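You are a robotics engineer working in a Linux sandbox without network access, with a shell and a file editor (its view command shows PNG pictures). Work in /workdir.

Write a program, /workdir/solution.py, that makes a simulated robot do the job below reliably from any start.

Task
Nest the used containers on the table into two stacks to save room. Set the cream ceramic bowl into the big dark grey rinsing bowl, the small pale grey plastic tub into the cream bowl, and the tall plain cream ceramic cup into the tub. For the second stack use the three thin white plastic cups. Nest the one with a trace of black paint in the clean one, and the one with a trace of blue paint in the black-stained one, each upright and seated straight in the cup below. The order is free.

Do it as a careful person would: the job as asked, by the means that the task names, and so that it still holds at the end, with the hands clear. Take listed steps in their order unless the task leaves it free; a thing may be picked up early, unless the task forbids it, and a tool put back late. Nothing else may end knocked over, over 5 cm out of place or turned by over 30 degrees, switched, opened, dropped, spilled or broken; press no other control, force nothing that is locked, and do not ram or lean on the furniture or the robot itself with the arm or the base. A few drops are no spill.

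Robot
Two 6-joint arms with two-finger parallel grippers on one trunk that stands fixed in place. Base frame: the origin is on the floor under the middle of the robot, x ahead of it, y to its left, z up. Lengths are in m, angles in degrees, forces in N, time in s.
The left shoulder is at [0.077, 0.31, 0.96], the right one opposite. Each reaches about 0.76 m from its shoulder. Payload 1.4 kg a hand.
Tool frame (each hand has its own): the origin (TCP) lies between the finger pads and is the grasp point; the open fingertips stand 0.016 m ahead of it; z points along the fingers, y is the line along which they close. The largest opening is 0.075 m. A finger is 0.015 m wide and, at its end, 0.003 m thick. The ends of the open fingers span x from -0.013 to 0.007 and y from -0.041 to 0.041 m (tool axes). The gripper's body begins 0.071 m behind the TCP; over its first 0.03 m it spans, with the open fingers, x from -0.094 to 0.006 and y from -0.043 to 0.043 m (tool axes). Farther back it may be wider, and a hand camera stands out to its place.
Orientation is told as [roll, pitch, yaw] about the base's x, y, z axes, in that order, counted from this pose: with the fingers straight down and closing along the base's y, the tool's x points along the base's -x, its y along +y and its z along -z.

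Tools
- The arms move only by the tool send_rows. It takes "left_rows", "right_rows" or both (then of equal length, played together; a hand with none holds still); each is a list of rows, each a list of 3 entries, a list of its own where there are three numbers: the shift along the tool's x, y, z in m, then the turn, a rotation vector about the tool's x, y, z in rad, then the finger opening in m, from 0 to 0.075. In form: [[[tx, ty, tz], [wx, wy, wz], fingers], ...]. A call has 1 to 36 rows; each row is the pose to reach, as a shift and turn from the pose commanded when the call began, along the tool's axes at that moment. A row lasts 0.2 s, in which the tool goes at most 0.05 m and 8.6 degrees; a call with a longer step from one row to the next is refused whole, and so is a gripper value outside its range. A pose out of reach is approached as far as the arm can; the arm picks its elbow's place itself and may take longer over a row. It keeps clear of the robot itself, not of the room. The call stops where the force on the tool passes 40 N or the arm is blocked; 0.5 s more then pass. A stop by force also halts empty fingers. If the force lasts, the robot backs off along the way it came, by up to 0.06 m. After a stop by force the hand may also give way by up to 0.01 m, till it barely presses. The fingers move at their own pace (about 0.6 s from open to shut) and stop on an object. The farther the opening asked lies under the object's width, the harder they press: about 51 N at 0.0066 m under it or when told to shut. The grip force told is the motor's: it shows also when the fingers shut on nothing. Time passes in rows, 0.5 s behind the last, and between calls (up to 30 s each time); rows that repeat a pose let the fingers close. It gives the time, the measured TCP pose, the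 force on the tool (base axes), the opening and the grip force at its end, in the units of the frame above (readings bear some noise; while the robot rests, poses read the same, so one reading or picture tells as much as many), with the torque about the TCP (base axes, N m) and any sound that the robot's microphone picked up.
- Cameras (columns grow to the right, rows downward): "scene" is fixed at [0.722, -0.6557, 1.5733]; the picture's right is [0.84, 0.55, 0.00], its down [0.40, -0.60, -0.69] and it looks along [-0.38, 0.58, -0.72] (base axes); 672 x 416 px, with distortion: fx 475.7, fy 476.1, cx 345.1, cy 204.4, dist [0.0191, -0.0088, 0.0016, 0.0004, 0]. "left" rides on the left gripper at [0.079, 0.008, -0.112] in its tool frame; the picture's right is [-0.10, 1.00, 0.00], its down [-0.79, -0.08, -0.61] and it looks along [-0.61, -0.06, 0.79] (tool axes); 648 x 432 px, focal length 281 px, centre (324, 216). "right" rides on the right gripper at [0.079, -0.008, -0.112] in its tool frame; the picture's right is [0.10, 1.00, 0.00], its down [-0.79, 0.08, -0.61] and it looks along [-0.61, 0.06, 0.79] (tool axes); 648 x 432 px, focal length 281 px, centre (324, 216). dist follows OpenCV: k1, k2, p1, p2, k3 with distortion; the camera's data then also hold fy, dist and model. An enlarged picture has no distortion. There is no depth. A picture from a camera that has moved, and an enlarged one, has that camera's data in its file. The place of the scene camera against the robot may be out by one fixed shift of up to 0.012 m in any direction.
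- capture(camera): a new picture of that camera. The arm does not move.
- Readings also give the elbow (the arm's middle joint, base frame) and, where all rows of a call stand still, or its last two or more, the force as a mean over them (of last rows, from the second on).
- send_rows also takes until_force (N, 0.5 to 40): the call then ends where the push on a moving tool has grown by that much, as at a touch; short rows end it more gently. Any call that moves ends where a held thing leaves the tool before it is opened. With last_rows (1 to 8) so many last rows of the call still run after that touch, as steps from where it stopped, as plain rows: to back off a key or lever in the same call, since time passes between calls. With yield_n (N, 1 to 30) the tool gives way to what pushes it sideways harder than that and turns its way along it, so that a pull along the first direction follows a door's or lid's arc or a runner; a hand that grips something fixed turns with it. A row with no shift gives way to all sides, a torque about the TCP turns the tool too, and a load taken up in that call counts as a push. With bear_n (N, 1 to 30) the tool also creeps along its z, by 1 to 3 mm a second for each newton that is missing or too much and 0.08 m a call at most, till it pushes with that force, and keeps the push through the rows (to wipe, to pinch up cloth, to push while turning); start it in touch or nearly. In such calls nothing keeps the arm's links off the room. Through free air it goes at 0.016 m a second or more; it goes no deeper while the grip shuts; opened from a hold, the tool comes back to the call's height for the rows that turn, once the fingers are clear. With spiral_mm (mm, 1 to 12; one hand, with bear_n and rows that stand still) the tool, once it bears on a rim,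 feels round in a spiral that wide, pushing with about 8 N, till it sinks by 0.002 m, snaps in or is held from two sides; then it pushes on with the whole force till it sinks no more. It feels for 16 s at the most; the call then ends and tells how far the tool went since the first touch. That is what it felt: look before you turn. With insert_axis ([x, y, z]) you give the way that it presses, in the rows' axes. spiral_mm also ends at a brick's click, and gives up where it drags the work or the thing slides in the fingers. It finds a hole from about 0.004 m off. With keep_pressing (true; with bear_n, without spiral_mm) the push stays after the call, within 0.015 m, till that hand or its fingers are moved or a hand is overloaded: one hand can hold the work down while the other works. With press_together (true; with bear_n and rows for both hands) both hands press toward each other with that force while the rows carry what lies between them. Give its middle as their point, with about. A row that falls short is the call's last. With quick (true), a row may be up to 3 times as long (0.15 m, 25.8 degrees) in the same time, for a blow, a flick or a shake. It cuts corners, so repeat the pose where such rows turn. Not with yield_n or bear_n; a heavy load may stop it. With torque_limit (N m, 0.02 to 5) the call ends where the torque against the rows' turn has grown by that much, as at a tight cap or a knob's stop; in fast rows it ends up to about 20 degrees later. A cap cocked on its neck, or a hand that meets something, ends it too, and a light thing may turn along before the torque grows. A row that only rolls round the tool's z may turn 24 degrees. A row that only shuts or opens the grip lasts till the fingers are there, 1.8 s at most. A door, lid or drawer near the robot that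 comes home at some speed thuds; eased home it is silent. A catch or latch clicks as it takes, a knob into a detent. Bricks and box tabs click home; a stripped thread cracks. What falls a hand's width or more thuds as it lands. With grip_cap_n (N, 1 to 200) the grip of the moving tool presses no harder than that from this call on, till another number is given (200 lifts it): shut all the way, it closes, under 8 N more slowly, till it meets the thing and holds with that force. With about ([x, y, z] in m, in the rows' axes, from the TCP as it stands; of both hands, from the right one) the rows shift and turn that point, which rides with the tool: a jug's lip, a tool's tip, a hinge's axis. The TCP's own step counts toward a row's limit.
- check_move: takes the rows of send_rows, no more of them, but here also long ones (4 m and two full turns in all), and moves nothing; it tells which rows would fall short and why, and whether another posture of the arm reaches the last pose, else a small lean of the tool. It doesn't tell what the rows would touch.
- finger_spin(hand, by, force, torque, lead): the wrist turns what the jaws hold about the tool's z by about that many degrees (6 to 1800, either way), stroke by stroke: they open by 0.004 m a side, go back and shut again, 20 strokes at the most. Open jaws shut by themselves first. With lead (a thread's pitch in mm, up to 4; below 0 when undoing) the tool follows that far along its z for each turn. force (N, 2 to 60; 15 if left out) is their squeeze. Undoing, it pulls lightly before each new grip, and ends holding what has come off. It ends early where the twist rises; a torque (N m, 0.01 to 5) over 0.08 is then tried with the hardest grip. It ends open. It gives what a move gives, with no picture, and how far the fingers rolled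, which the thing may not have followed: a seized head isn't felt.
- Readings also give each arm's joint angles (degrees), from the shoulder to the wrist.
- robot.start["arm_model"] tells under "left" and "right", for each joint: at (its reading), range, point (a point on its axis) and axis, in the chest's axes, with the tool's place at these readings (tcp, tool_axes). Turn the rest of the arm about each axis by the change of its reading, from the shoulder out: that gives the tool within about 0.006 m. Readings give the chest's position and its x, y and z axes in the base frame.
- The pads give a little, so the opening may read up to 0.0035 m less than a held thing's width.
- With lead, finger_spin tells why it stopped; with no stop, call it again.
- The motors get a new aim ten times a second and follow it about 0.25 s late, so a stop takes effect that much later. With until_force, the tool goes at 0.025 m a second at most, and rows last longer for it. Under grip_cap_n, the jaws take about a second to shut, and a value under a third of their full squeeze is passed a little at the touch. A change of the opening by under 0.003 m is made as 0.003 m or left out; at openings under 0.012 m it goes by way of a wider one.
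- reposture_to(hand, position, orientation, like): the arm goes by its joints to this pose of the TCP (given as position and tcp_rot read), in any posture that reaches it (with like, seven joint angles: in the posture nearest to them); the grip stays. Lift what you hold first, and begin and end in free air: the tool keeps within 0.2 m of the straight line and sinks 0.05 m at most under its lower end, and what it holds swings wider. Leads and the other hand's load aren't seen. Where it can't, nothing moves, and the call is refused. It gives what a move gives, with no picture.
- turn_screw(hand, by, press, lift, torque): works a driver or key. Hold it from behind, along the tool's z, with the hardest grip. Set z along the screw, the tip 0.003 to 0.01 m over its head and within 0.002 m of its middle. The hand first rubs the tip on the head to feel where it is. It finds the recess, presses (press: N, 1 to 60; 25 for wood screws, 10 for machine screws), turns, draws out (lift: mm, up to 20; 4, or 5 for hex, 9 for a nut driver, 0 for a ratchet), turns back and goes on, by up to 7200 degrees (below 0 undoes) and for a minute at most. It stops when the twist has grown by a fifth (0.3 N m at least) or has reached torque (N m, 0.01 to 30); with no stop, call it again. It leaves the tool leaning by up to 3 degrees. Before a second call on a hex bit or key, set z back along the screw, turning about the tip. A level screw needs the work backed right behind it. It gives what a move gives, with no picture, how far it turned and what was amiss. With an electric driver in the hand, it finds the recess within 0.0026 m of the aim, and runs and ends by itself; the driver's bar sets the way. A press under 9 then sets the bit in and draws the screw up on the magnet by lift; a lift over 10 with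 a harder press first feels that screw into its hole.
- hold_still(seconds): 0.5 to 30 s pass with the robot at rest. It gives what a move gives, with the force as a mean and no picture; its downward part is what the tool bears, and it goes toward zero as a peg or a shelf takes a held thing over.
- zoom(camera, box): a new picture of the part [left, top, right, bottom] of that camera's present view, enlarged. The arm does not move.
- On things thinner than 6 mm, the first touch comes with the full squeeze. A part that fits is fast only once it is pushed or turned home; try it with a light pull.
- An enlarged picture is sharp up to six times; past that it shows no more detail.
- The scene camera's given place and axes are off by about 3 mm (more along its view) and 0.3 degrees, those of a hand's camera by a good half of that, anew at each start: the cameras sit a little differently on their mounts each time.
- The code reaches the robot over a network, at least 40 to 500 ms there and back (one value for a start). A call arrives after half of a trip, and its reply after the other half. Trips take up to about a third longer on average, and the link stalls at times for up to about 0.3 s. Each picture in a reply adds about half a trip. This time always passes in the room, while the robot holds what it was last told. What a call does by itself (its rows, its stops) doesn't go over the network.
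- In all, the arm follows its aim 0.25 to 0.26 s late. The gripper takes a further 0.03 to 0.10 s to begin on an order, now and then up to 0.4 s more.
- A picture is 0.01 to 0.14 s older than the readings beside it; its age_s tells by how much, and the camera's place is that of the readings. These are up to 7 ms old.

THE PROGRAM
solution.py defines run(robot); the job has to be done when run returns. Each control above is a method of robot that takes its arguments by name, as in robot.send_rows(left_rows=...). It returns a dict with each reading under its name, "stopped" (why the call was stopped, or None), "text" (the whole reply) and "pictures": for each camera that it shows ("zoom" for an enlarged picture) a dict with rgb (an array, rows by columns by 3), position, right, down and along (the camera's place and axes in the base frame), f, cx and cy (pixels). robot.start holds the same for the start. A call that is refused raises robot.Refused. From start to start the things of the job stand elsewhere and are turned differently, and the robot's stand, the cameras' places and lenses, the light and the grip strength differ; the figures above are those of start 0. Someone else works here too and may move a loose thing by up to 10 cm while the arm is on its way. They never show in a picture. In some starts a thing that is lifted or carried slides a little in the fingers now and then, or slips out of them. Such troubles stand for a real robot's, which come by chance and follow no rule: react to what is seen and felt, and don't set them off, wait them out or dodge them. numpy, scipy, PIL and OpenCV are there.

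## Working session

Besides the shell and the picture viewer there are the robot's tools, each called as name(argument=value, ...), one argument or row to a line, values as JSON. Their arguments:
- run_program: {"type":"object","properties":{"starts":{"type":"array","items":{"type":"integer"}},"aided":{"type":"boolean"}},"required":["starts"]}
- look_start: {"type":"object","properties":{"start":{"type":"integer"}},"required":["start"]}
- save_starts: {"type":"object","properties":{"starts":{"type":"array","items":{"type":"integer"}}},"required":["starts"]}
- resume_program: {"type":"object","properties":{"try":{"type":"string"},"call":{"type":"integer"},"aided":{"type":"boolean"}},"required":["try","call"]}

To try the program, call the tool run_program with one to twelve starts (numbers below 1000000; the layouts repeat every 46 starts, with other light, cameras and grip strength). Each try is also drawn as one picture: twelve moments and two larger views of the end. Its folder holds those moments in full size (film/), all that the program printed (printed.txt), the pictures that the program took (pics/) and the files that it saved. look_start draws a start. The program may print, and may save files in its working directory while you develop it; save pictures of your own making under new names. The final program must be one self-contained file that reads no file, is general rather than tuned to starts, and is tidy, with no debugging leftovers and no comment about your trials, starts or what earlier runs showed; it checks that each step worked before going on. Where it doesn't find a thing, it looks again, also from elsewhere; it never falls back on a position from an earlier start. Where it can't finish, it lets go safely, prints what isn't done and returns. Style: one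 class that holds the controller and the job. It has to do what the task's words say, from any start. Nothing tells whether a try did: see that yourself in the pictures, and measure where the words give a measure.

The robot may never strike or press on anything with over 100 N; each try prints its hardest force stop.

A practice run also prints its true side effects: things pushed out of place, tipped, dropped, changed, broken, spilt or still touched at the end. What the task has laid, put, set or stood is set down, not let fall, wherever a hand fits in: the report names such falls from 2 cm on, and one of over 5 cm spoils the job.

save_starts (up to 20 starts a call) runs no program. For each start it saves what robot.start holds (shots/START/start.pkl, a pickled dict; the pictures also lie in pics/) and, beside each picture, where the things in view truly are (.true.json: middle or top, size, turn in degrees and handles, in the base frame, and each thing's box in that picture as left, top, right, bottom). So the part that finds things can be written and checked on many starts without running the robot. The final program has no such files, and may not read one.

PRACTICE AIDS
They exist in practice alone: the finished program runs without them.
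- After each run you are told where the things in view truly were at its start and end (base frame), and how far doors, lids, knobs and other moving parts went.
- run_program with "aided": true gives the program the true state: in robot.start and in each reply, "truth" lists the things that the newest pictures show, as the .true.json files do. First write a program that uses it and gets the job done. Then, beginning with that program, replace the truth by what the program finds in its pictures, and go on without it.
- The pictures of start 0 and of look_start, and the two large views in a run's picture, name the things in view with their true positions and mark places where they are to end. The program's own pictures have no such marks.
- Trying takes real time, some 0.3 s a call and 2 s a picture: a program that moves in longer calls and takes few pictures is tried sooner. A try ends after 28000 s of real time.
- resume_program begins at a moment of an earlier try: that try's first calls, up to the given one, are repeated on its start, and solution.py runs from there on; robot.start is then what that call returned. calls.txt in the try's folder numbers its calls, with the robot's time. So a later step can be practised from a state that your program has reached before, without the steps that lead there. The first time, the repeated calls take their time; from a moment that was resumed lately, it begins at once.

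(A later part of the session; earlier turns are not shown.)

```bash
cd /workdir && cat src/e_see.py
```

```text
    # --------------------------------------------------------------------------------------------- seeing

    def scene_view(self, box=None):
        if box is None:
            view = make_view(self.robot.capture(camera="scene")["pictures"]["scene"])
        else:
            view = make_view(self.robot.zoom(camera="scene", box=[int(v) for v in box])["pictures"]["zoom"])
        view.pose = shifted(view.pose, self.scene_shift)
        cube = box_points(*[[-0.028, 0.028]] * 3)
        for arm in self.arms:
            tool = self.tool(arm)
            cover_gripper(view, tool, self.width(arm))
            cover(view, apply(tool, HOUSING[HOUSING[:, 0] < 0.02]), 2)
            places = posture(arm.links, tool).places
            for one, other in zip(places[:4], places[1:5]):
                cover(view, np.concatenate([one + cube, other + cube]), 2)
        return view

    def close_up(self, point, radius):
        """An enlarged scene picture of what lies round a point; None where the camera doesn't see it."""
        whole = self.whole_scene
        middle = project(whole, point)
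        if np.any(middle < 0) or np.any(middle > whole.size):
            return None
        half = radius * whole.focal[0] / np.linalg.norm(point - whole.pose[:3, 3])
        half = np.clip(half / whole.size[1], 1 / 12, 1 / 2) * whole.size
        middle = np.clip(middle, half, whole.size - half)
        return self.scene_view(np.r_[middle - half, middle + half])

    def close_up_of(self, thing):
        return self.close_up(thing.pose[:3, 3] - UP * thing.shape.height / 3, thing.shape.radius + 0.03)

    def look(self, arm):
        """Take a picture with a hand's camera, and by it tie the arm to the map and check its load."""
        view = make_view(self.robot.capture(camera=arm.hand)["pictures"][arm.hand])
        reading = view.pose @ inverse(arm.mount)
        kept = np.r_[np.ones(9), np.full(6, min(self.nearness(arm, reading), 0.9))]
        arm.error, arm.doubt, arm.seen_at = arm.error * kept, arm.doubt * np.outer(kept, kept), reading
        arm.doubt[9:, 9:] += (1 - kept[-1] ** 2) * LOCAL_ERROR
        tool = self.on_map(arm, reading)
        view.pose = tool @ arm.mount
        cover_gripper(view, tool, self.width(arm))
        if arm.load:
            self.measure_grip(arm, view, tool)
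        slopes = self.error_slopes(arm, reading)
        doubt = slopes @ arm.doubt @ slopes.T
        held = [arm.load] if arm.load else []
        result = locate(view, self.standing_things(), held, doubt, tool[:3, 3])
        if result.support > (0.35 if arm.tied else 0.45) and result.count > (30 if arm.tied else 150):
            gain = arm.doubt @ slopes.T @ np.linalg.inv(doubt)
            arm.error = arm.error - gain @ result.twist
            arm.doubt = arm.doubt + gain @ (result.doubt - doubt) @ gain.T
            arm.tied = True
            tool = self.on_map(arm, reading)
            view.pose = tool @ arm.mount
        if arm.load:
            arm.load.pose = tool @ arm.grip
        view.result = result  # DEV
        return view

    def measure_grip(self, arm, view, tool):
        """See how the load sits in the fingers."""
        arm.load.pose = tool @ arm.grip
        axes = block_diag(tool[:3, :3], tool[:3, :3])
        doubt = axes @ doubt_of([0.004, 0.002, 0.004], [3, 6, 4]) @ axes.T
        near, far = (locate(view, [arm.load], self.things, scale * doubt, tool[:3, 3]) for scale in (1, 6))
        result = far if far.support > max(near.support + 0.08, 0.47) else near
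        view.grip_result = result  # DEV
        if result.support > 0.42:
            arm.load.pose = result.move @ arm.load.pose
            arm.grip = inverse(tool) @ arm.load.pose

    def stack_of(self, thing):
        """A thing and all that stand in it."""
        return [thing] + [t for guest in self.things if guest.host is thing for t in self.stack_of(guest)]

    @staticmethod
    def base_of(thing):
        while thing.host:
            thing = thing.host
        return thing

    def check_place(self, view, thing):
        """Whether the view shows a thing's stack where the map has it (None if it can't tell); refines the map."""
        stack = self.stack_of(self.base_of(thing))
        leans = lean_of(stack[0].pose) > 3
        doubt = doubt_of(0.004, 3) if leans else doubt_of([0.004, 0.004, 0.0015], [0.3, 0.3, 3])
        result = locate(view, stack, self.things, doubt)
        view.place_result = result  # DEV
        if result.count < 25:
            return None
        if result.support < 0.4:
            return False
        for member in stack:
            member.pose = result.move @ member.pose
        if len(stack) > 1:
            self.measure(view, stack[-1], doubt_of(0.001, [1, 1, 0.1]))
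        return True

    def measure(self, view, thing, doubt):
        """Fit one thing by itself; False if the view doesn't show it well."""
        result = locate(view, [thing], self.things, doubt)
        view.measure_result = result  # DEV
        if result.count < 50 or result.support < 0.5:
            return False
        thing.pose = result.move @ thing.pose
        return True

    def confirm(self, arm, thing):
        """Look whether a thing still stands in its place; the scene camera helps where the hand's is in doubt."""
        seen = self.check_place(self.look(arm), thing)
        if seen:
            return
        view = self.close_up_of(self.base_of(thing))
        in_scene = self.check_place(view, thing) if view else None
        if seen is False and in_scene is not False:
            self.last = self.robot.hold_still(seconds=1.0)
            arm.doubt[9:, 9:] += 4 * LOCAL_ERROR
            seen = self.check_place(self.look(arm), thing)
        if seen is False and in_scene:
            raise Setback(f"the {arm.hand} hand's camera can't make out the {thing.name}")
        if not seen and False in (seen, in_scene):
            self.give_up_place(self.base_of(thing), "is no longer where it was")

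    def cross_check(self, thing, host):
        """How far the scene camera sees a held thing off its place on the map, level and against its host."""
        view = self.close_up_of(thing)
        if view is None:
            return np.zeros(3)
        held = locate(view, [thing], self.things, doubt_of([0.004, 0.004, 0.0015], [2, 2, 0.1]))
        below = locate(view, self.stack_of(self.base_of(host)), self.things,
                       doubt_of([0.004, 0.004, 0.0015], [0.3, 0.3, 2]), host.pose[:3, 3])
        if min(held.count, below.count) < 40 or held.support < 0.6 or below.support < 0.45:
            return np.zeros(3)
        return (apply(held.move, foot_of(thing)) - foot_of(thing) - below.twist[:3]) * [1, 1, 0]

    def viewpoint(self, point, distance=0.25, steepest=25, arms=None, around=0):
        """An arm and a pose from which its camera sees a point from high above."""
        best = None
        for arm in arms or self.arms:
            tilt, slant, yaw = box_points(np.arange(0, 61, 10), np.arange(steepest, 71, 5), [-25, -12, 0, 12, 25]).T
            way = point - arm.links.foot
            bearing = np.arctan2(way[1], way[0]) + np.radians(yaw + around)
            sight = -(heading(bearing, slant)[..., 2])
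            axes = heading(bearing, tilt)
            tools = frame(point + distance * sight - axes @ arm.mount[:3, 3], axes)
            off = slant - tilt
            cost = self.strain(arm, tools) + slant / 25 + ((off - 20) / 15) ** 2 \
                + np.where((off < 10) | (off > 40) | (tools[:, 2, 3] < TABLE + 0.135), np.inf, 0) + 0.3 * arm.parked
            if best is None or cost.min() < best[0]:
                best = cost.min(), arm, tools[cost.argmin()]
        if np.isinf(best[0]):
            return self.viewpoint(point, distance + 0.08, steepest, arms, around) if distance < 0.6 else None
        return best[1:]

    def look_at(self, point, **options):
        """Move an empty hand to where its camera sees a point, and look; None if no hand gets there."""
        self.empty_hands()
        found = self.viewpoint(point, **options)
        if found is None:
            return None
        if not found[0].tied:
            self.tie(found[0])
            found = self.viewpoint(point, **options)
        return found and self.look_from(*found)

    def look_from(self, arm, pose):
        arm.opening = 0.075
        self.travel(arm, pose)
        return self.look(arm)

    def tie(self, arm):
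        """Find out an arm's errors from views of the whole map."""
        places = np.array([thing.pose[:3, 3] for thing in self.standing_things()])
        nearest = places[np.argsort(np.linalg.norm(places - arm.links.foot, axis=1))]
        for point, distance in ((nearest[:4].mean(0), 0.34), (nearest[:2].mean(0), 0.28), (places.mean(0), 0.4)):
            found = None if arm.tied else self.viewpoint(point, distance, arms=[arm])
            if found:
                self.look_from(*found)
        if not arm.tied:
            raise Setback(f"the {arm.hand} hand's camera doesn't show the containers")

    # ------------------------------------------------------------------------------------------ searching

    def forget(self, thing):
        """Take a thing, with what stands in it, off the map."""
        stack = self.stack_of(thing)
        for arm in self.arms:
            if arm.load is thing:
                arm.load = None
        self.things = [other for other in self.things if other not in stack]
        self.lost.append(stack)
        thing.host = None
        if len(stack) == 1:
            thing.pose = stood_up(thing.pose, thing.shape, thing.pose[:3, 3] + UP)

    def give_up_place(self, thing, why):
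        """Break off the step, because a thing has to be looked for."""
        self.forget(thing)
        self.searched = False
        raise Setback(f"the {thing.name} {why}")

    def has_room(self, guess):
        """Whether a guessed container stands clear of the known ones, and within the arms' range."""
        return all(apart(guess, t) > 0.9 * (guess.shape.radius * guess.shape.oval + t.shape.radius * t.shape.oval)
                   for t in self.standing_things()) \
            and any(reach_to(arm.links, guess.pose) < 0.82 for arm in self.arms)

    def identify(self, view, stack):
        """The move that lays a guessed stack on what the view shows; None if it shows no such stack."""
        result = locate(view, stack, self.things, doubt_of([0.005, 0.005, 0.006], [0.3, 0.3, 8]))
        stack = moved(stack, result.move)
        if result.count > 60 and result.support > (0.55 if len(stack) == 1 else 0.48) \
                and abs(foot_of(stack[0])[2] - TABLE) < 0.02 and self.has_room(stack[0]) \
                and has_its_colour(view, stack[-1], self.things + stack[:-1]):
            return result.move
        return None

    def search(self, view, area=WORK_AREA, enlarge=False):
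        """Put those of the lost containers on the map that a view shows."""
        guesses = [guess for stack in self.lost for guess in candidates(view, stack, 4, area, self.standing_things())]
        tried = []
        for guess in sorted(guesses, key=lambda g: -g.support):
            stack = moved(guess.stack, guess.move)
            again = any(t.kind == stack[0].kind and apart(t, stack[0]) < 0.004 for t in tried)
            if guess.stack in self.lost and guess.support > 0.3 and self.has_room(stack[0]) and not again:
                tried.append(stack[0])
                near = self.close_up_of(stack[0]) if enlarge else view
                move = self.identify(near, stack) if near else None
                if move is not None:
                    for thing in guess.stack:
                        thing.pose, thing.seen_in = move @ guess.move @ thing.pose, near
                    self.regain(guess.stack)

    def regain(self, stack):
        """Put a stack back on the map.  A cup could be any of the three, so it has to be named anew."""
        self.lost.remove(stack)
        self.things += stack
        if len(stack) == 1:
            stack[0].name, stack[0].marks = stack[0].kind, np.zeros(3)

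    def search_fallen(self, view, place):
        """Look near a place for lost containers that lean or lie; a find has to fit a view from close by, too."""
        for stack in [stack for stack in self.lost if len(stack) == 1 and stack[0].pose[:2, 3].any()]:
            guesses = tumbled(view, stack[0].kind, place, self.things)[:8]
            near = self.look_at(guesses[0].pose[:3, 3], distance=0.26) if guesses else None
            best, support = None, 0.45
            for guess in guesses if near else []:
                sight = np.r_[unit(guess.pose[:3, 3] - view.pose[:3, 3]), 0, 0, 0]
                second = locate(near, [guess], self.things, doubt_of(0.006, 5) + np.outer(sight, sight) * 0.025 ** 2)
                guess.pose = second.move @ guess.pose
                first = locate(view, [guess], self.things, doubt_of(0.002, 1))
                if second.count > 50 and min(first.support, second.support) > support \
                        and could_rest(guess, self.things):
                    best, support = guess.pose, min(first.support, second.support)
                say("      fallen", guess.pose[:3, 3] * 1000, round(lean_of(guess.pose)), round(first.support, 2), round(second.support, 2), second.count, could_rest(guess, self.things))  # DEV
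            if best is not None:
                stack[0].pose = best
                self.regain(stack)

    def review(self):
        """Bring the map up to date: what fell or was moved may have pushed other things."""
        for thing in [thing for thing in self.things if not thing.host]:
            view, pose = self.close_up_of(thing), thing.pose
            if view and lean_of(pose) < 3 and self.check_place(view, thing) is False:
                self.forget(thing)
                self.search(self.whole_scene, enlarge=True)
                for stack in [stack for stack in self.lost if stack[0] is thing]:
                    self.regain(stack)

    def empty_hands(self):
        for arm in self.arms:
            if arm.load:
                self.put_down(arm)

    def clear_the_view(self):
        """Swing both arms aside and take a picture of the whole table."""
        self.empty_hands()
        for arm in self.arms:
            if not arm.parked:
                self.park(arm)
        self.whole_scene, self.chart = self.scene_view(), None

    def survey(self):
        """Make the map."""
        self.clear_the_view()
        self.search(self.whole_scene, enlarge=True)
        if self.things:
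            self.scene_shift = UP * np.median([TABLE - foot_of(thing)[2] for thing in self.things])
            self.whole_scene.pose = shifted(self.whole_scene.pose, self.scene_shift)
        for thing in self.things:
            view = thing.seen_in
            view.pose = shifted(view.pose, self.scene_shift)
            thing.pose = stood_up(shifted(thing.pose, self.scene_shift), thing.shape, view.pose[:3, 3])
            if thing.kind == "cup":
                thing.marks = floor_marks(view, thing, self.things)

    def searches(self):
        """Look for what is lost, first near by and then farther off; yields after each look."""
        def around(place):
            return [(middle - 0.18, middle + 0.18) for middle in place[:2]]

        places = [stack[0].pose[:3, 3] for stack in self.lost if stack[0].pose[:2, 3].any()]
        for arm, place in product([arm for arm in self.arms if arm.load], places):
            yield self.search(self.look(arm), around(place))
            self.take_route(arm, self.stand_back(arm, self.tool(arm)))
            yield self.search(self.look(arm), around(place))
        self.clear_the_view()
        if places:
            self.review()
        yield self.search(self.whole_scene, enlarge=True)
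        farther = [place + step for step in box_points([-0.14, 0.14], [-0.14, 0.14], [0]) for place in places]
        if not all(stack[0].pose[:2, 3].any() for stack in self.lost):
            farther += list(box_points([0.38, 0.66], [-0.42, -0.14, 0.14, 0.42], [TABLE]))
        for group in (places, farther):
            self.clear_the_view()
            views = [(view, place) for place in group for view in [self.close_up(place, 0.2)] if view]
            for view, place in views:
                yield self.search(view, around(place), enlarge=True)
            for view, place in views:
                yield self.search_fallen(view, place)
            for place in group:
                view = self.look_at(place, distance=0.33)
                if view:
                    yield self.search(view, around(place))
                    yield self.search_fallen(view, place)

    def find_lost(self):
        """Search; a stack that isn't found whole may have lost its top, which is then looked for by itself."""
        for _ in self.searches():
            if not self.lost:
                break
        tops = [stack.pop() for stack in self.lost if len(stack) > 1]
        for top in tops:
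            self.forget(top)
        self.searched = not tops
```

```bash
cd /workdir && head -c 29000 src/f_job.py
```

```text
    # ------------------------------------------------------------------------------------------- planning

    def risk(self, arm, tools, opening, things):
        """The cost of tool poses: strain on the arm, and nearness of the gripper to things and to the table."""
        cost = self.strain(arm, tools)
        able = np.isfinite(cost)
        housing, fingers = apply(tools[able], HOUSING), apply(tools[able], both_fingers(opening))
        cost[able] += 4 * shortfall(clearance(housing, things) - 0.008, 0.027) \
            + 6 * shortfall(housing[..., 2].min(-1) - TABLE - 0.008, 0.045) \
            + 2 * shortfall(clearance(fingers, things) - 0.0005, 0.012)
        return cost

    @staticmethod
    def spun(pose, count=72):
        """A container's pose, turned about its own axis in even steps."""
        return pose @ frame(np.zeros(3), turn(np.outer(np.linspace(0, 2 * np.pi, count, endpoint=False), UP)))

    @staticmethod
    def seat(thing, host):
        """The pose of a thing that stands in its host."""
        foot = foot_of(host)
        hub = foot + host.shape.hub * host.pose[:3, 2]
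        return frame([hub[0], hub[1], foot[2] + thing.shape.seat + thing.shape.height])

    @staticmethod
    def is_inside(thing, host):
        """Whether a thing's foot is in the mouth of a host."""
        off_axis, height = radial(host, foot_of(thing))
        return off_axis < 0.4 * host.shape.radius and height < -0.005

    def is_seated(self, thing, host):
        """Whether a thing stands upright in its host, and as deep as it goes."""
        miss = apply(inverse(host.pose), foot_of(thing)) + UP * (host.shape.height - thing.shape.seat)
        height, lean = (0.006, 4.0) if thing.kind == "cup" else (0.008, 8.0)
        return np.linalg.norm(miss[:2]) < 0.015 and abs(miss[2]) < height and lean_of(thing.pose) < lean

    def approach_gap(self, thing):
        """How much wider than the wall the fingers open: only a little where a host's wall is next to it."""
        hosts = [other for other in self.standing_things(thing) if apart(thing, other) < other.shape.radius]
        rim = apply(thing.pose, ring(thing.shape, thing.shape.radius, 0.0))
        return NARROW_GAP if clearance(rim[None], hosts)[0] < 0.029 else WIDE_GAP

    def pick_costs(self, arm, thing, hold, opening):
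        tools, others = self.spun(thing.pose) @ hold, self.standing_things(thing)
        cost = self.risk(arm, tools, opening, others)
        able = np.isfinite(cost)
        hovers = self.within_reach(arm, shifted(tools[able], 0.05 * thing.pose[:3, 2] - 0.06 * tools[able, :3, 2]))
        cost[able] += 0.3 * self.risk(arm, hovers, opening, others)
        return tools, cost

    def place_costs(self, arm, thing, pose, hold, width):
        tools = self.spun(pose) @ hold
        cost = self.risk(arm, tools, width + RELEASE_GAPS[-1], self.standing_things(thing))
        sagged = np.minimum(shortfall(self.spare_reach(arm, tools @ SAG) - 0.003, 0.02), 1)
        return tools, cost + 0.5 * self.strain(arm, shifted(tools, 0.07 * UP)) + 1.5 * sagged

    def plan(self, thing, pose, grips=FIRM_GRIP):
        """The best pinch that serves to lift a thing and, if a pose is given, to set it down there."""
        best, gap = Record(cost=np.inf), self.approach_gap(thing)
        for (share, skew), arm, tilt, side in product(grips, self.arms, TILTS, (-1, 1)):
            choice = (thing, arm, tilt, side)
            cost = ((tilt - 20) / 30) ** 2 + 0.2 * arm.parked + 5 * (1 - share) ** 2 + (skew / 25) ** 2 \
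                + 0.5 * self.tried[choice] ** 2
            if cost < best.cost:
                hold, width = pinch(thing.shape, side, tilt, share * thing.shape.pinch, skew)
                tools, picks = self.pick_costs(arm, thing, hold, width + gap)
                cost += picks.min()
            if cost < best.cost and pose is not None:
                cost += self.place_costs(arm, thing, pose, hold, width)[1].min()
            if cost < best.cost:
                chosen = inverse(thing.pose) @ tools[picks.argmin()]
                square = chosen @ inverse(hold) @ pinch(thing.shape, side, tilt, share * thing.shape.pinch)[0]
                best = Record(cost=cost, arm=arm, thing=thing, width=width, opening=width + gap, choice=choice,
                              hold=chosen, shut_hold=square, spot=None, drags=False)
        return best

    def plan_from(self, thing, start, pose):
        """The plan that would hold if a thing stood elsewhere."""
        kept, thing.pose = thing.pose, start
        plan = self.plan(thing, pose)
        thing.pose = kept
        return plan

    def free_spots(self, thing, place, farthest, arms):
        """Poses on the table, round a place, in which a thing can stand, and how ill each suits it and the arms."""
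        form = thing.shape
        steps = box_points(*[np.linspace(-farthest, farthest, 37)] * 2, [0.0])
        places, lengths = np.r_[place[:2], TABLE + form.height] + steps, np.linalg.norm(steps, axis=1)
        edge, clutter = read_chart(self.chart, places)
        costs = 5 * lengths + 4 * shortfall(edge - form.wall[-1, 0] - 0.01, 0.03) \
            + 12 * shortfall(clutter, form.radius + 0.025) \
            + sum(25 * np.maximum(reach_to(arm.links, frame(places)) - HANDY_REACH, 0) for arm in arms)
        for other in self.standing_things(thing):
            gaps = (radial(other, places)[0] - other.shape.radius) * other.shape.oval - form.radius
            costs += 4 * shortfall(gaps - 0.008, 0.03)
        keep = np.isfinite(costs) & (lengths <= farthest)
        return frame(places[keep]), costs[keep]

    @staticmethod
    def best_spots(poses, costs, spacing, count):
        """The cheapest of some poses that lie well apart, each with its cost."""
        chosen = []
        for k in np.argsort(costs)[:np.isfinite(costs).sum()]:
            if len(chosen) < count and all(np.linalg.norm(poses[k] - pose) > spacing for pose, _ in chosen):
                chosen.append((poses[k], costs[k]))
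        return chosen

    def drag_plans(self, thing, farthest, arms=()):
        """Plans that draw a thing to other spots, just over the table; the most promising come first."""
        plan, others = self.plan(thing, None, ANY_GRIP), self.standing_things(thing)
        if np.isinf(plan.cost):
            return []
        poses, costs = self.free_spots(thing, thing.pose[:3, 3], farthest, {plan.arm, *arms})
        ways = (poses - thing.pose)[:, :3, 3] * [1, 1, 0]
        costs[np.linalg.norm(ways, axis=1) < 0.025] = np.inf
        for share in (0.25, 0.5, 0.75, 1.0):
            passed = shifted(thing.pose, share * ways)
            costs += 0.25 * self.risk(plan.arm, passed @ plan.hold, plan.opening, others) \
                + shortfall(clearance(apply(passed, skin(thing.shape)), others) - 0.005, 0.02) \
                + 3 * shortfall(read_chart(self.chart, passed[:, :3, 3])[1], thing.shape.radius + 0.01)
        return [plan.but(spot=pose, fuss=cost, drags=True) for pose, cost in self.best_spots(poses, costs, 0.03, 6)]

    def carry_plans(self, thing, arm):
        """Plans that carry a thing to other spots on the table, which an arm can reach."""
        first = self.plan(thing, None)
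        if np.isinf(first.cost):
            return []
        spots = self.best_spots(*self.free_spots(thing, thing.pose[:3, 3], 0.55, {first.arm, arm}), 0.06, 12)
        plans = [self.plan(thing, pose).but(spot=pose, fuss=cost + 1) for pose, cost in spots]
        return [plan for plan in plans if np.isfinite(plan.cost)]

    def plan_stopover(self, thing, goal, limit):
        """The best plan that brings a thing to a spot from which its goal costs less than a limit; else None."""
        last, best, least = self.plan_from(thing, goal, None), None, np.inf
        if last.cost >= limit or self.stopovers[thing] > 3:
            return None
        for plan in self.drag_plans(thing, 0.125, [last.arm]) + self.carry_plans(thing, last.arm):
            # A drag out of an awkward place is of use even if another stopover has to follow it.
            onward = min(self.plan_from(thing, plan.spot, goal).cost, 12 if plan.drags and plan.cost > 3 else np.inf)
            cost = plan.cost + plan.fuss + onward
            if max(plan.cost, onward) < limit and cost < least:
                best, least = plan, cost
        return best

    def plan_step(self, thing, host):
        """The plan for the next grip: to nest a thing, or first to bring it or its host to a handier spot."""
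        goal = self.seat(thing, host)
        direct = self.plan(thing, goal)
        if direct.cost < 7 or is_fallen(thing) or foot_of(thing)[2] > TABLE + 0.008:
            return direct
        plan = self.plan_stopover(thing, goal, direct.cost - 2)
        far = all(reach_to(arm.links, host.pose) > NESTING_REACH for arm in self.arms)
        may_move = host.kind == "cup" and not host.host and self.stopovers[host] < (2 if np.isinf(direct.cost) else 1)
        if not plan and far and may_move:
            plan = next(iter(self.drag_plans(host, 0.038)), None)
        return plan or direct

    def effort(self, job):
        """Roughly how hard the steps of the job are in this order."""
        named, total = {thing.name: thing for thing in self.things}, 0.0
        poses = [thing.pose for thing in self.things]
        for guest, host in job:
            thing, goal = named[guest], self.seat(named[guest], named[host])
            cost = self.plan(thing, goal).cost
            if cost > 8:
                last = self.plan_from(thing, goal, None)
                nearest = min(self.arms, key=lambda arm: reach_to(arm.links, thing.pose))
                cost = min(cost, 30 if np.isinf(last.cost) else 8 + last.cost + 3 * (last.arm is not nearest))
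            thing.pose, total = goal, total + cost
        for thing, pose in zip(self.things, poses):
            thing.pose = pose
        return total

    def choose_order(self):
        """Nest the plastic cups first if the other stack would stand in the way of that."""
        if len(self.standing_things()) == len(KINDS) and len(self.open_steps()) == len(JOB):
            cups_first = JOB[3:] + JOB[:3]
            self.job = cups_first if self.effort(cups_first) < self.effort(JOB) - 2 else JOB

    # --------------------------------------------------------------------------------- picking and placing

    def grasp(self, plan):
        """Bring the fingers round a thing's wall and shut them."""
        arm, thing, depth = plan.arm, plan.thing, plan.thing.shape.pinch

        def goal(out, back=0.0):
            tool = thing.pose @ plan.hold
            return self.within_reach(arm, shifted(tool, out * up_the_wall(thing, tool) - back * tool[:3, 2]))

        self.tried[plan.choice] += 1
        arm.opening = plan.opening
        self.travel(arm, goal(depth + 0.03, 0.06))
        self.confirm(arm, thing)
        self.follow(arm, [goal(depth + 0.016)], CAREFUL)
        self.settle(arm, goal(depth + 0.012), 0.003)
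        self.confirm(arm, thing)
        self.follow(arm, [goal(depth / 2)], GENTLE)
        self.follow(arm, [goal(0.0)], GENTLE)
        self.settle(arm, goal(0.0), 0.002, 1)
        self.confirm(arm, thing)
        self.note("grasp", arm, (inverse(goal(0.0)) @ self.tool(arm))[:3, 3])  # DEV
        if np.linalg.norm((self.tool(arm) - goal(0.0))[:3, 3]) > 0.012:
            raise Setback(f"the fingers don't get round the wall of the {thing.name}")
        self.open_to(arm, 0.0)
        if not EMPTY_WIDTH < self.width(arm) < plan.width + 0.012:
            self.open_to(arm, plan.opening)
            raise Setback(f"the fingers didn't get hold of the {thing.name}")
        # Shutting turns the wall square to the fingers and draws it to the middle between them.
        arm.load, arm.origin = thing, thing.pose
        arm.grip = inverse(self.tool(arm)) @ thing.pose @ plan.hold @ inverse(plan.shut_hold)
        arm.grip[1, 3] = inverse(plan.shut_hold)[1, 3]
        thing.pose, thing.host = self.tool(arm) @ arm.grip, None
        self.note_load_change(arm)

    @staticmethod
    def note_load_change(arm):
        """A change of load bends the arm anew."""
        arm.doubt[:6, :6] += np.diag(np.radians([0.05, 0.15, 0.2, 0.6, 0.6, 0.4]) ** 2)

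    def carrying_poses(self, arm, pose):
        """Chooses how to turn the load for setting it down; gives the tool's pose as a function of the load's place."""
        tools, costs = self.place_costs(arm, arm.load, pose, inverse(arm.grip), self.width(arm))
        if np.isinf(costs.min()):
            return None
        chosen = tools[costs.argmin(), :3, :3]

        def tool_for(place):
            axes = chosen @ arm.grip[:3, :3]
            lean = np.cross(axes[:, 2], UP)
            return frame(place, turn(unit(lean) * np.arcsin(np.linalg.norm(lean))) @ axes) @ inverse(arm.grip)

        return tool_for

    def place(self, arm, host):
        """Set the load into its host."""
        thing = arm.load
        tool_for = self.carrying_poses(arm, self.seat(thing, host))
        if tool_for is None:
            self.put_down(arm)
            raise Setback(f"the {thing.name} can't be set into the {host.name} as it is held")
        depth, bias = host.shape.height - thing.shape.seat, np.zeros(3)
        step, play = (0.005, 0.0012) if thing.kind == "cup" else (0.009, 0.003)

        def goal(rise):
            return self.within_reach(arm, tool_for(self.seat(thing, host)[:3, 3] - bias + rise * UP))

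        def miss(rise):
            return foot_of(thing) + bias - apply(self.seat(thing, host), (rise - thing.shape.height) * UP)

        def is_level(rise):
            return abs(miss(rise)[2]) < 0.0035

        def go_to(rise, tries):
            """Gives the sum of the misses, which is how far the arm has been strained."""
            strained = np.zeros(3)
            for _ in range(tries):
                if is_level(rise) and np.linalg.norm(miss(rise)[:2]) < play:
                    break
                aim = miss(0.0)[2] if is_level(rise) else rise
                self.follow(arm, [goal(aim)], GENTLE)
                self.note("down", arm, np.r_[miss(rise), rise])  # DEV
                strained += miss(aim)
            return strained

        def hover():
            for _ in range(4):
                go_to(depth + 0.008, 3)
                self.confirm(arm, host)
                if np.linalg.norm(miss(0.0)[:2]) < play and miss(depth)[2] > 0:
                    break

        def sinks(patience):
            strained = np.zeros(3)
            for rise in np.arange(0.008, depth + step, step)[::-1]:
                strained += go_to(min(rise, miss(0.0)[2]), 2)
                if np.linalg.norm(strained) > patience and miss(rise)[2] > 0.002:
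                    return False
            return True

        if not self.is_inside(thing, host):
            if goal(0.0)[2, 2] > -np.cos(np.radians(38)):
                self.travel(arm, self.stand_back(arm, goal(depth + 0.028)))
                self.confirm(arm, host)
            self.travel(arm, goal(depth + 0.028))
            self.confirm(arm, host)
            go_to(depth + 0.015, 2)
            self.confirm(arm, host)
            bias = 0.7 * self.cross_check(thing, host)
            self.note("bias", arm, bias)  # DEV
            hover()
        for patience in (0.016, 0.022, 0.03):
            if sinks(patience):
                break
            self.note("caught", arm, miss(0.0))  # DEV
            hover()
        else:
            raise Setback(f"the {thing.name} catches on the {host.name}")
        self.look(arm)
        self.touch_down(arm, self.seat(thing, host)[2, 3])
        self.let_go(arm)
        thing.host = host
        self.inspect(thing, self.look(arm))

    def touch_down(self, arm, height):
        """Lower the load in short steps till it stands, with its rim at about this height."""
        stalls, left = 0, arm.load.pose[2, 3] - height
        while left > -0.004 and stalls < (1 if left < 0.003 else 3):
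            before = left
            self.follow(arm, [shifted(self.tool(arm), -0.003 * UP)], GENTLE)
            left = arm.load.pose[2, 3] - height
            stalls = stalls + 1 if before - left < 0.0018 else 0
            self.note("touch", arm, [before - left, left])  # DEV

    def let_go(self, arm):
        """Open as far as there is room, and draw the fingers off along the wall."""
        thing, tool, width = arm.load, self.tool(arm), self.width(arm)
        others = self.standing_things()
        gap = next((gap for gap in RELEASE_GAPS if clearance(apply(tool, both_fingers(width + gap)), others) > 0.003),
                   RELEASE_GAPS[-1])
        arm.load = None
        self.open_to(arm, width + gap)
        self.note_load_change(arm)
        clear = self.within_reach(arm, shifted(tool, (thing.shape.pinch + 0.02) * up_the_wall(thing, tool)))
        self.follow(arm, [clear], GENTLE)
        self.follow(arm, [shifted(clear, 0.005 * UP - 0.06 * clear[:3, 2])], CAREFUL)

    def put_down(self, arm, pose=None):
        """Set the load on the table: in a given pose, or else near where it was taken from."""
        thing = arm.load
        if pose is None:
            poses, costs = self.free_spots(thing, arm.origin[:3, 3], 0.15, [arm])
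            pose = poses[costs.argmin()] if len(poses) else stood_up(arm.origin, thing.shape, arm.origin[:3, 3] + UP)
        tool_for = self.carrying_poses(arm, pose) or (lambda place: shifted(self.tool(arm), place - thing.pose[:3, 3]))
        self.travel(arm, self.within_reach(arm, tool_for(pose[:3, 3] + 0.04 * UP)))
        self.look(arm)
        for rise in (0.02, 0.008):
            self.follow(arm, [self.within_reach(arm, tool_for(pose[:3, 3] + rise * UP))], GENTLE)
        self.leave_standing(arm)

    def drag(self, arm, pose):
        """Draw the load to a pose, just over the table, and leave it there."""
        tool, way = self.tool(arm), (pose - arm.load.pose)[:3, 3] * [1, 1, 0]
        self.follow(arm, [shifted(tool, share * way + 0.008 * UP) for share in (0.2, 1.0)], GENTLE)
        self.leave_standing(arm)

    def leave_standing(self, arm):
        thing = arm.load
        self.touch_down(arm, TABLE + thing.shape.height)
        self.let_go(arm)
        thing.pose = stood_up(thing.pose, thing.shape, thing.pose[:3, 3] + UP)
        self.confirm(arm, thing)

    # -------------------------------------------------------------------------------------------- the job

    def inspect(self, thing, view):
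        """Check that a thing sits in its host, from more sides where in doubt; if it doesn't, it is to be set anew."""
        seen = False
        for around in (None, 0, 35):
            if around is not None:
                view = self.look_at(thing.pose[:3, 3], distance=0.22, steepest=35, around=around)
            if view and self.measure(view, thing, doubt_of(0.004, [4, 4, 0.1])):
                seen = True
                self.note("seat", self.arms[0], np.r_[apply(inverse(thing.host.pose), foot_of(thing)) + UP * thing.host.shape.height, lean_of(thing.pose) / 1000, view.measure_result.support / 10])  # DEV
                if self.is_seated(thing, thing.host):
                    return self.line_up(thing)
        if not seen:
            self.give_up_place(thing, "isn't where it was set")
        thing.host = None
        raise Setback(f"the {thing.name} doesn't sit straight")

    def line_up(self, thing):
        """Nested cups share their axis, so the top one tells where the light ones under it have been dragged."""
        if thing.kind == "cup":
            for cup in self.stack_of(self.base_of(thing)):
                cup.pose = frame([*foot_of(thing)[:2], cup.pose[2, 3]])

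    def name_cups(self):
        """Tell the plastic cups apart by what lies on their floors."""
        cups = [thing for thing in self.things if thing.kind == "cup"]
        for (steepest, around), cup in product(((25, 0), (15, 0), (25, 35), (25, -35)), cups):
            paints = [paint_of(other) for other in cups]
            if paints.count("black") == paints.count("blue") == 1:
                break
            in_doubt = cup.name == "cup" and (paint_of(cup) in (None, "clean") or paints.count(paint_of(cup)) > 1)
            if in_doubt and cup in self.standing_things() and self.stack_of(cup) == [cup] and not is_fallen(cup):
                view = self.look_at(cup.pose[:3, 3], steepest=steepest, around=around)
                for other in cups:
                    seen = view and other in self.standing_things() and self.check_place(view, other)
                    if seen:
                        other.marks = other.marks + floor_marks(view, other, self.things)
                    elif seen is False and other is cup:
                        self.give_up_place(self.base_of(cup), "is no longer where it was")
        paints = [paint_of(cup) for cup in cups]
        unseen = {"clean", "black", "blue"} - set(paints)
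        for cup, paint in zip(cups, paints):
            paint = next(iter(unseen)) if paint is None and len(unseen) == 1 else paint
            cup.name = f"{paint} cup" if paint and paints.count(paint) < 2 else "cup"
        if any(cup.name == "cup" for cup in cups):
            raise Setback("the plastic cups can't be told apart")

    def advance(self, thing, host):
        """Do the next step toward having a thing in its host."""
        for arm in self.arms:
            if arm.load is thing:
                return self.place(arm, host)
            if arm.load:
                return self.put_down(arm)
        if self.chart is None:
            self.chart = table_chart(self.whole_scene, self.things)
        plan = self.plan_step(thing, host)
        if np.isinf(plan.cost):
            raise Setback(f"the {thing.name} can't be taken to the {host.name}: no arm reaches")
        if not plan.arm.tied:
            return self.tie(plan.arm)
        fallen = is_fallen(thing)
        self.grasp(plan)
        self.stopovers[plan.thing] += plan.spot is not None
        if plan.drags:
            return self.drag(plan.arm, plan.spot)
        inside = self.is_inside(thing, host)
        # A plastic cup may be wedged in its host and take it along, so it is only eased.
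        eased = inside and thing.kind == "cup" and not fallen
        self.rise(plan.arm, 0.015 if eased else 0.035)
        if (inside or fallen) and not eased:
            self.lift_clear(plan.arm)
        self.look(plan.arm)
        return None if plan.spot is None else self.put_down(plan.arm, plan.spot)

    def lift_clear(self, arm):
        """Take a hand straight up, out of what it or its load may be in."""
        lowest = lowest_of(arm.load) if arm.load else self.tool(arm)[2, 3] - 0.02
        tops = [t.pose[2, 3] for t in self.standing_things() + sum(self.lost, [])
                if np.linalg.norm((t.pose - self.tool(arm))[:2, 3]) < t.shape.radius + 0.1]
        wanted = max(tops, default=TABLE) + 0.025 - lowest
        if wanted > 0.005:
            self.rise(arm, wanted)

    def open_steps(self):
        """The steps that are still to do, as names of a thing and its host."""
        named = {thing.name: thing for thing in self.things}
        return [(guest, host) for guest, host in self.job
                if guest not in named or host not in named or named[guest].host is not named[host]]

    def final_check(self):
        self.clear_the_view()
        for thing in self.standing_things():
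            if thing.host and self.stack_of(thing) == [thing]:
                view = self.close_up_of(thing.host)
                if not (view and self.check_place(view, thing)):
                    view = self.look_at(thing.pose[:3, 3])
                    if view and self.check_place(view, thing) is False:
                        self.give_up_place(self.base_of(thing), "is no longer where it was")
                self.inspect(thing, view)

    def next_step(self, failures):
        """A thing and its host that are ready to be joined; None if there is no such pair."""
        named, steps = {thing.name: thing for thing in self.things}, self.open_steps()
        return next(((named[guest], named[host]) for guest, host in steps if guest in named and host in named
                     and failures[named[guest]] < 6 and all(host != other for other, _ in steps)), None)

    def attempt(self, action, *arguments):
        """Do something that may go wrong; tell whether it went well."""
        try:
            action(*arguments)
            return True
        except (Setback, self.robot.Refused) as trouble:
            print(f"Setback: {trouble}.")
            return False

    def run(self):
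        self.attempt(self.survey)
        failures = Counter()
        while sum(failures.values()) < 25:
            step = self.next_step(failures)
            if self.lost and not self.searched:
                topic, done = "search", self.attempt(self.find_lost)
            elif any(thing.name == "cup" for thing in self.things) and failures["naming"] < 2:
                topic, done = "naming", self.attempt(self.name_cups)
                if done:
                    self.choose_order()
            elif step:
                topic, done = step[0], self.attempt(self.advance, *step)
            elif self.attempt(self.final_check):
                break
            else:
                topic, done = "check", False
            if not done:
                failures[topic] += 1
                for arm in self.arms:
                    self.attempt(self.lift_clear, arm)
        for arm in self.arms:
            for _ in range(2):
                if arm.load:
                    self.attempt(self.put_down, arm)
            if not arm.parked:
                self.attempt(self.park, arm)
        for guest, host in self.open_steps():
            print(f"Not done: the {guest} isn't in the {host}.")


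def run(robot):
    Nester(robot).run()
```

```bash
cd /workdir && tail -c +29001 src/f_job.py
```

```text
(no output)
```

```bash
cd /workdir && grep -n "PLAN\|Setback\|END" runs/040_start31/log.txt | cut -c1-200; awk '/PLAN blue cup/{f=1} f' runs/040_start31/log.txt | head -60 | cut -c1-220
```

```text
40:PLAN bowl ('bowl', 'right', 20, -1, 1.55, 'carry', array([286.4, 143. ]), False) cpu 0.4
72:PLAN tub ('tub', 'left', 30, -1, 0.51, 'carry', array([488.1, 205. ]), False) cpu 0.2
74:PLAN tub ('tub', 'left', 30, -1, 0.31, 'carry', array([488.1, 205. ]), False) cpu 0.2
105:PLAN mug ('mug', 'left', 55, 1, 1.77, 'carry', array([733.1, 167.3]), False) cpu 0.3
142:PLAN black cup ('black cup', 'right', 60, 1, 9.79, 'drag', array([ 807.1, -265.6]), array([ 689.1, -230.8])) cpu 8.1
154:PLAN black cup ('black cup', 'right', 40, 1, 0.61, 'carry', array([ 698.8, -234.4]), array([454.4, 132.2])) cpu 15.9
170:PLAN black cup ('black cup', 'left', 55, -1, 2.87, 'carry', array([455.9, 135.3]), False) cpu 0.6
220:PLAN blue cup ('blue cup', 'right', 60, 1, 5.45, 'drag', array([753.5, -98.2]), array([ 677.1, -195.4])) cpu 21.2
232:PLAN blue cup ('blue cup', 'right', 60, 1, 6.83, 'carry', array([ 680.8, -194. ]), False) cpu 0.5
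349:Setback: the blue cup catches on the black cup.
359:Setback: the blue cup can't be set into the black cup as it is held.
361:PLAN blue cup ('blue cup', 'right', 30, -1, 0.23, 'carry', array([ 651.4, -192.5]), array([407., 113.])) cpu 17.2
377:PLAN blue cup ('blue cup', 'left', 60, -1, 4.38, 'carry', array([408.6, 115.7]), False) cpu 1.0
394:Setback: the blue cup can't be set into the black cup as it is held.
396:PLAN blue cup ('blue cup', 'left', 60, 1, 4.57, 'carry', array([415.3, 119.4]), False) cpu 0.8
444:END [('bowl', 0.8), ('black', 0.0), ('mug', 5.5), ('tub', 4.9), ('blue', 0.0)] truth [('tub', 5), ('mug', 5)]
445:END t810 calls 540 cpu 137
PLAN blue cup ('blue cup', 'right', 60, 1, 5.45, 'drag', array([753.5, -98.2]), array([ 677.1, -195.4])) cpu 21.2
c297 t475 r grasp:1520 sup0.45/427 d[-5.  -2.7  4.2] [ 1.1  0.8 -0.6] w40.0 g0 F[0. 0. 2.] 
     place blue cup True 0.72/149 [-5.1  3.6  3.2]
c300 t480 r grasp:1523 sup0.62/342 d[-1.2  2.1 -2.2] [-0.3 -0.5  0.5] w40.0 g0 F[-6. -2.  0.] 
     place blue cup True 0.75/168 [-1.2 -0.6  0.2]
c304 t484 r grasp:1527 sup0.55/184 d[-2.7  2.5 -1.1] [-0.  0.  0.] w40.0 g0 F[2. 1. 0.] 
     place blue cup True 0.51/81 [ 0.8  0.2 -0.3]
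        c304 grasp [1.5 3.8 1.4] F [2. 1. 0.]
   REL blue cup truth [   8. -196.]
        c307 touch [ 0.4 -1. ] F [4. 1. 0.]
c311 t497 r leave_standing:1678 sup0.51/468 d[-0.3 -2.2 -0.2] [ 1.  -0.1  0.3] w30.3 g0 F[ 5.  1. -1.] blue@[ 676. -203.] z0.751 t0 y162
     place blue cup True 0.67/151 [ 4.2  1.9 -1.3]
PLAN blue cup ('blue cup', 'right', 60, 1, 6.83, 'carry', array([ 680.8, -194. ]), False) cpu 0.5
c314 t500 r grasp:1520 sup0.56/481 d[ 0.3 -0.5  0.5] [ 0.1 -0.1 -0. ] w35.5 g0 F[-5.  0.  1.] 
     place blue cup True 0.68/156 [ 0.6  0.4 -0.2]
c319 t505 r grasp:1523 sup0.56/336 d[-0.2 -0.3 -1. ] [ 0.1 -0.4 -0.1] w35.5 g0 F[ 0. -0.  0.] 
     place blue cup True 0.68/169 [ 0.  -0.2  0.1]
c322 t509 r grasp:1527 sup0.59/212 d[-1.1  2.3  0.4] [ 0.  -0.1  0. ] w35.5 g0 F[-6. -0.  2.] 
     place blue cup True 0.68/80 [-0.  -0.1  0. ]
        c322 grasp [-1.   2.6  2.2] F [-6. -0.  2.]
c326 t514 r advance:1753 sup0.55/192 d[1.  0.1 0.1] [-0.2 -0.6  0.4] w5.9 g59 F[-2. -0. -3.] | grip0.75/67 [-4.4  0.9  2.9] [-0.7 -4.2 -1.4] lean4.0 z0.7835 blue@[ 677. -195.] z0.783 t2 y175
c329 t520 r place:1610 sup0.65/153 d[-2.  -1.1  3.9] [ 0.  -0.3 -0.1] w4.1 g59 F[6. 1. 0.] | grip0.79/131 [ 0.3 -0.7  5.6] [ -0.5 -10.1  -0. ] lean10.6 z0.9094 blue@[570. -46.] z0.905 t10 y-175
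     place black cup True 0.69/149 [ 2.8  1.7 -1.3]
c332 t528 r place:1612 sup0.55/122 d[-0.6  1.3  2.9] [-0.1  0.1  0.1] w4.1 g59 F[-13.  -6.  -2.] | grip0.66/132 [ 0.1 -0.3  2. ] [-0.3 -0.5  0.4] lean0.5 z0.8708 blue@[639. -15.] z0.866 t1 y-175
     place black cup True 0.54/122 [ 0.1  0.1 -0.1]
        c333 down [-23.2 -10.9   2.8  38.7] F [8. 4. 2.]
        c334 down [-25.8 -14.3  -4.4  38.7] F [-14.  -6.  -3.]
c335 t531 r place:1614 sup0.49/139 d[-1.4  1.3  0.1] [-0.3  0.2 -0.1] w4.1 g59 F[-14.  -6.  -3.] | grip0.67/131 [ 0.3  0.1 -0.8] [ 0.4 -0.3 -0.1] lean0.8 z0.8527 blue@[640. -15.] z0.848 t1 y-175
     place black cup True 0.55/131 [ 1.5  0.7 -1.1]
        c336 bias [ 2.7  1.8 -0. ] F [-14.  -6.  -3.]
        c337 down [-22.3 -10.    5.   31.7] F [-4. -2.  1.]
        c338 down [-22.1 -10.3  -1.6  31.7] F [-8. -5. -2.]
        c339 down [-21.9 -10.2  -1.2  31.7] F [-1. -1.  2.]
c340 t535 r hover:1595 sup0.53/145 d[-0.9  1.3 -0.7] [-0.2 -0.   0.1] w4.1 g59 F[-1. -1.  2.] | grip0.68/133 [-0.1 -0.1  0.5] [-0.1  0.2  0.1] lean0.3 z0.8463 blue@[644. -12.] z0.843 t1 y-175
     place black cup True 0.56/136 [-0.2 -0.6  0.1]
        c341 down [-20.9 -11.   -2.5  31.7] F [-8. -2. -1.]
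        c342 down [-19.   -9.9  -1.1  31.7] F [-2. -2.  0.]
        c343 down [-21.4  -9.6  -6.2  31.7] F [-8. -3. -0.]
c344 t539 r hover:1595 sup0.53/145 d[ 0.4 -0.3 -0.7] [-0. -0. -0.] w4.1 g59 F[-8. -3. -0.] | grip0.68/132 [ 0.   0.  -0.1] [ 0.2 -0.1  0.1] lean0.1 z0.8418 blue@[646. -14.] z0.839 t1 y-175
     place black cup True 0.57/132 [-0.4 -0.3  0.4]
        c345 down [-20.6 -10.3  -6.7  31.7] F [-3. -1. -1.]
        c346 down [-21.9 -10.6  -1.9  31.7] F [ 3.  1. -0.]
        c347 down [-21.3 -10.2  -2.5  31.7] F [9. 3. 1.]
c348 t543 r hover:1595 sup0.54/143 d[ 0.1 -0.8 -0.6] [-0.  -0.1  0. ] w4.1 g59 F[9. 3. 1.] | grip0.69/133 [-0.  -0.1  0.1] [-0.   0.   0.3] lean0.2 z0.8453 blue@[645. -15.] z0.842 t1 y-175
     place black cup True 0.58/132 [-0.2 -0.   0.1]
        c349 down [-22.3 -10.6  -2.6  31.7] F [-10.  -4.  -3.]
        c350 down [-16.8  -9.1  10.6  31.7] F [-4. -3. -1.]
        c351 down [-19.4  -9.6   1.1  31.7] F [-2. -2. -1.]
c352 t547 r hover:1595 sup0.55/126 d[ 1.  -0.6  0.6] [-0.  -0.1 -0. ] w4.1 g59 F[-2. -2. -1.] | grip0.65/132 [-0.   0.2  0. ] [ 0.2  0.  -0. ] lean0.5 z0.8506 blue@[647. -15.] z0.848 t1 y-175
     place black cup True 0.56/121 [-0.2 -0.2 -0.2]
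        c353 down [-18.5 -10.5   1.7  28. ] F [-11.  -4.  -1.]
        c354 down [-18.6  -9.8   1.9  28. ] F [-2. -2.  1.]
        c355 down [-16.8  -8.2   5.7  23. ] F [ 0. -1.  1.]
        c356 down [-16.7  -8.1   0.7  23. ] F [ 2. -0.  2.]
        c357 down [-12.4  -6.7   5.4  18. ] F [-6. -3.  2.]
        c358 down [-13.   -5.9   5.5  18. ] F [2. 1. 2.]
        c358 caught [-13.   -5.9  23.5] F [2. 1. 2.]
        c359 down [-16.4  -7.9  -7.6  31.7] F [6. 2. 2.]
        c360 down [-23.7 -10.8  -7.6  31.7] F [3. 0. 0.]
        c361 down [-26.9 -13.   -7.3  31.7] F [8. 4. 1.]
```

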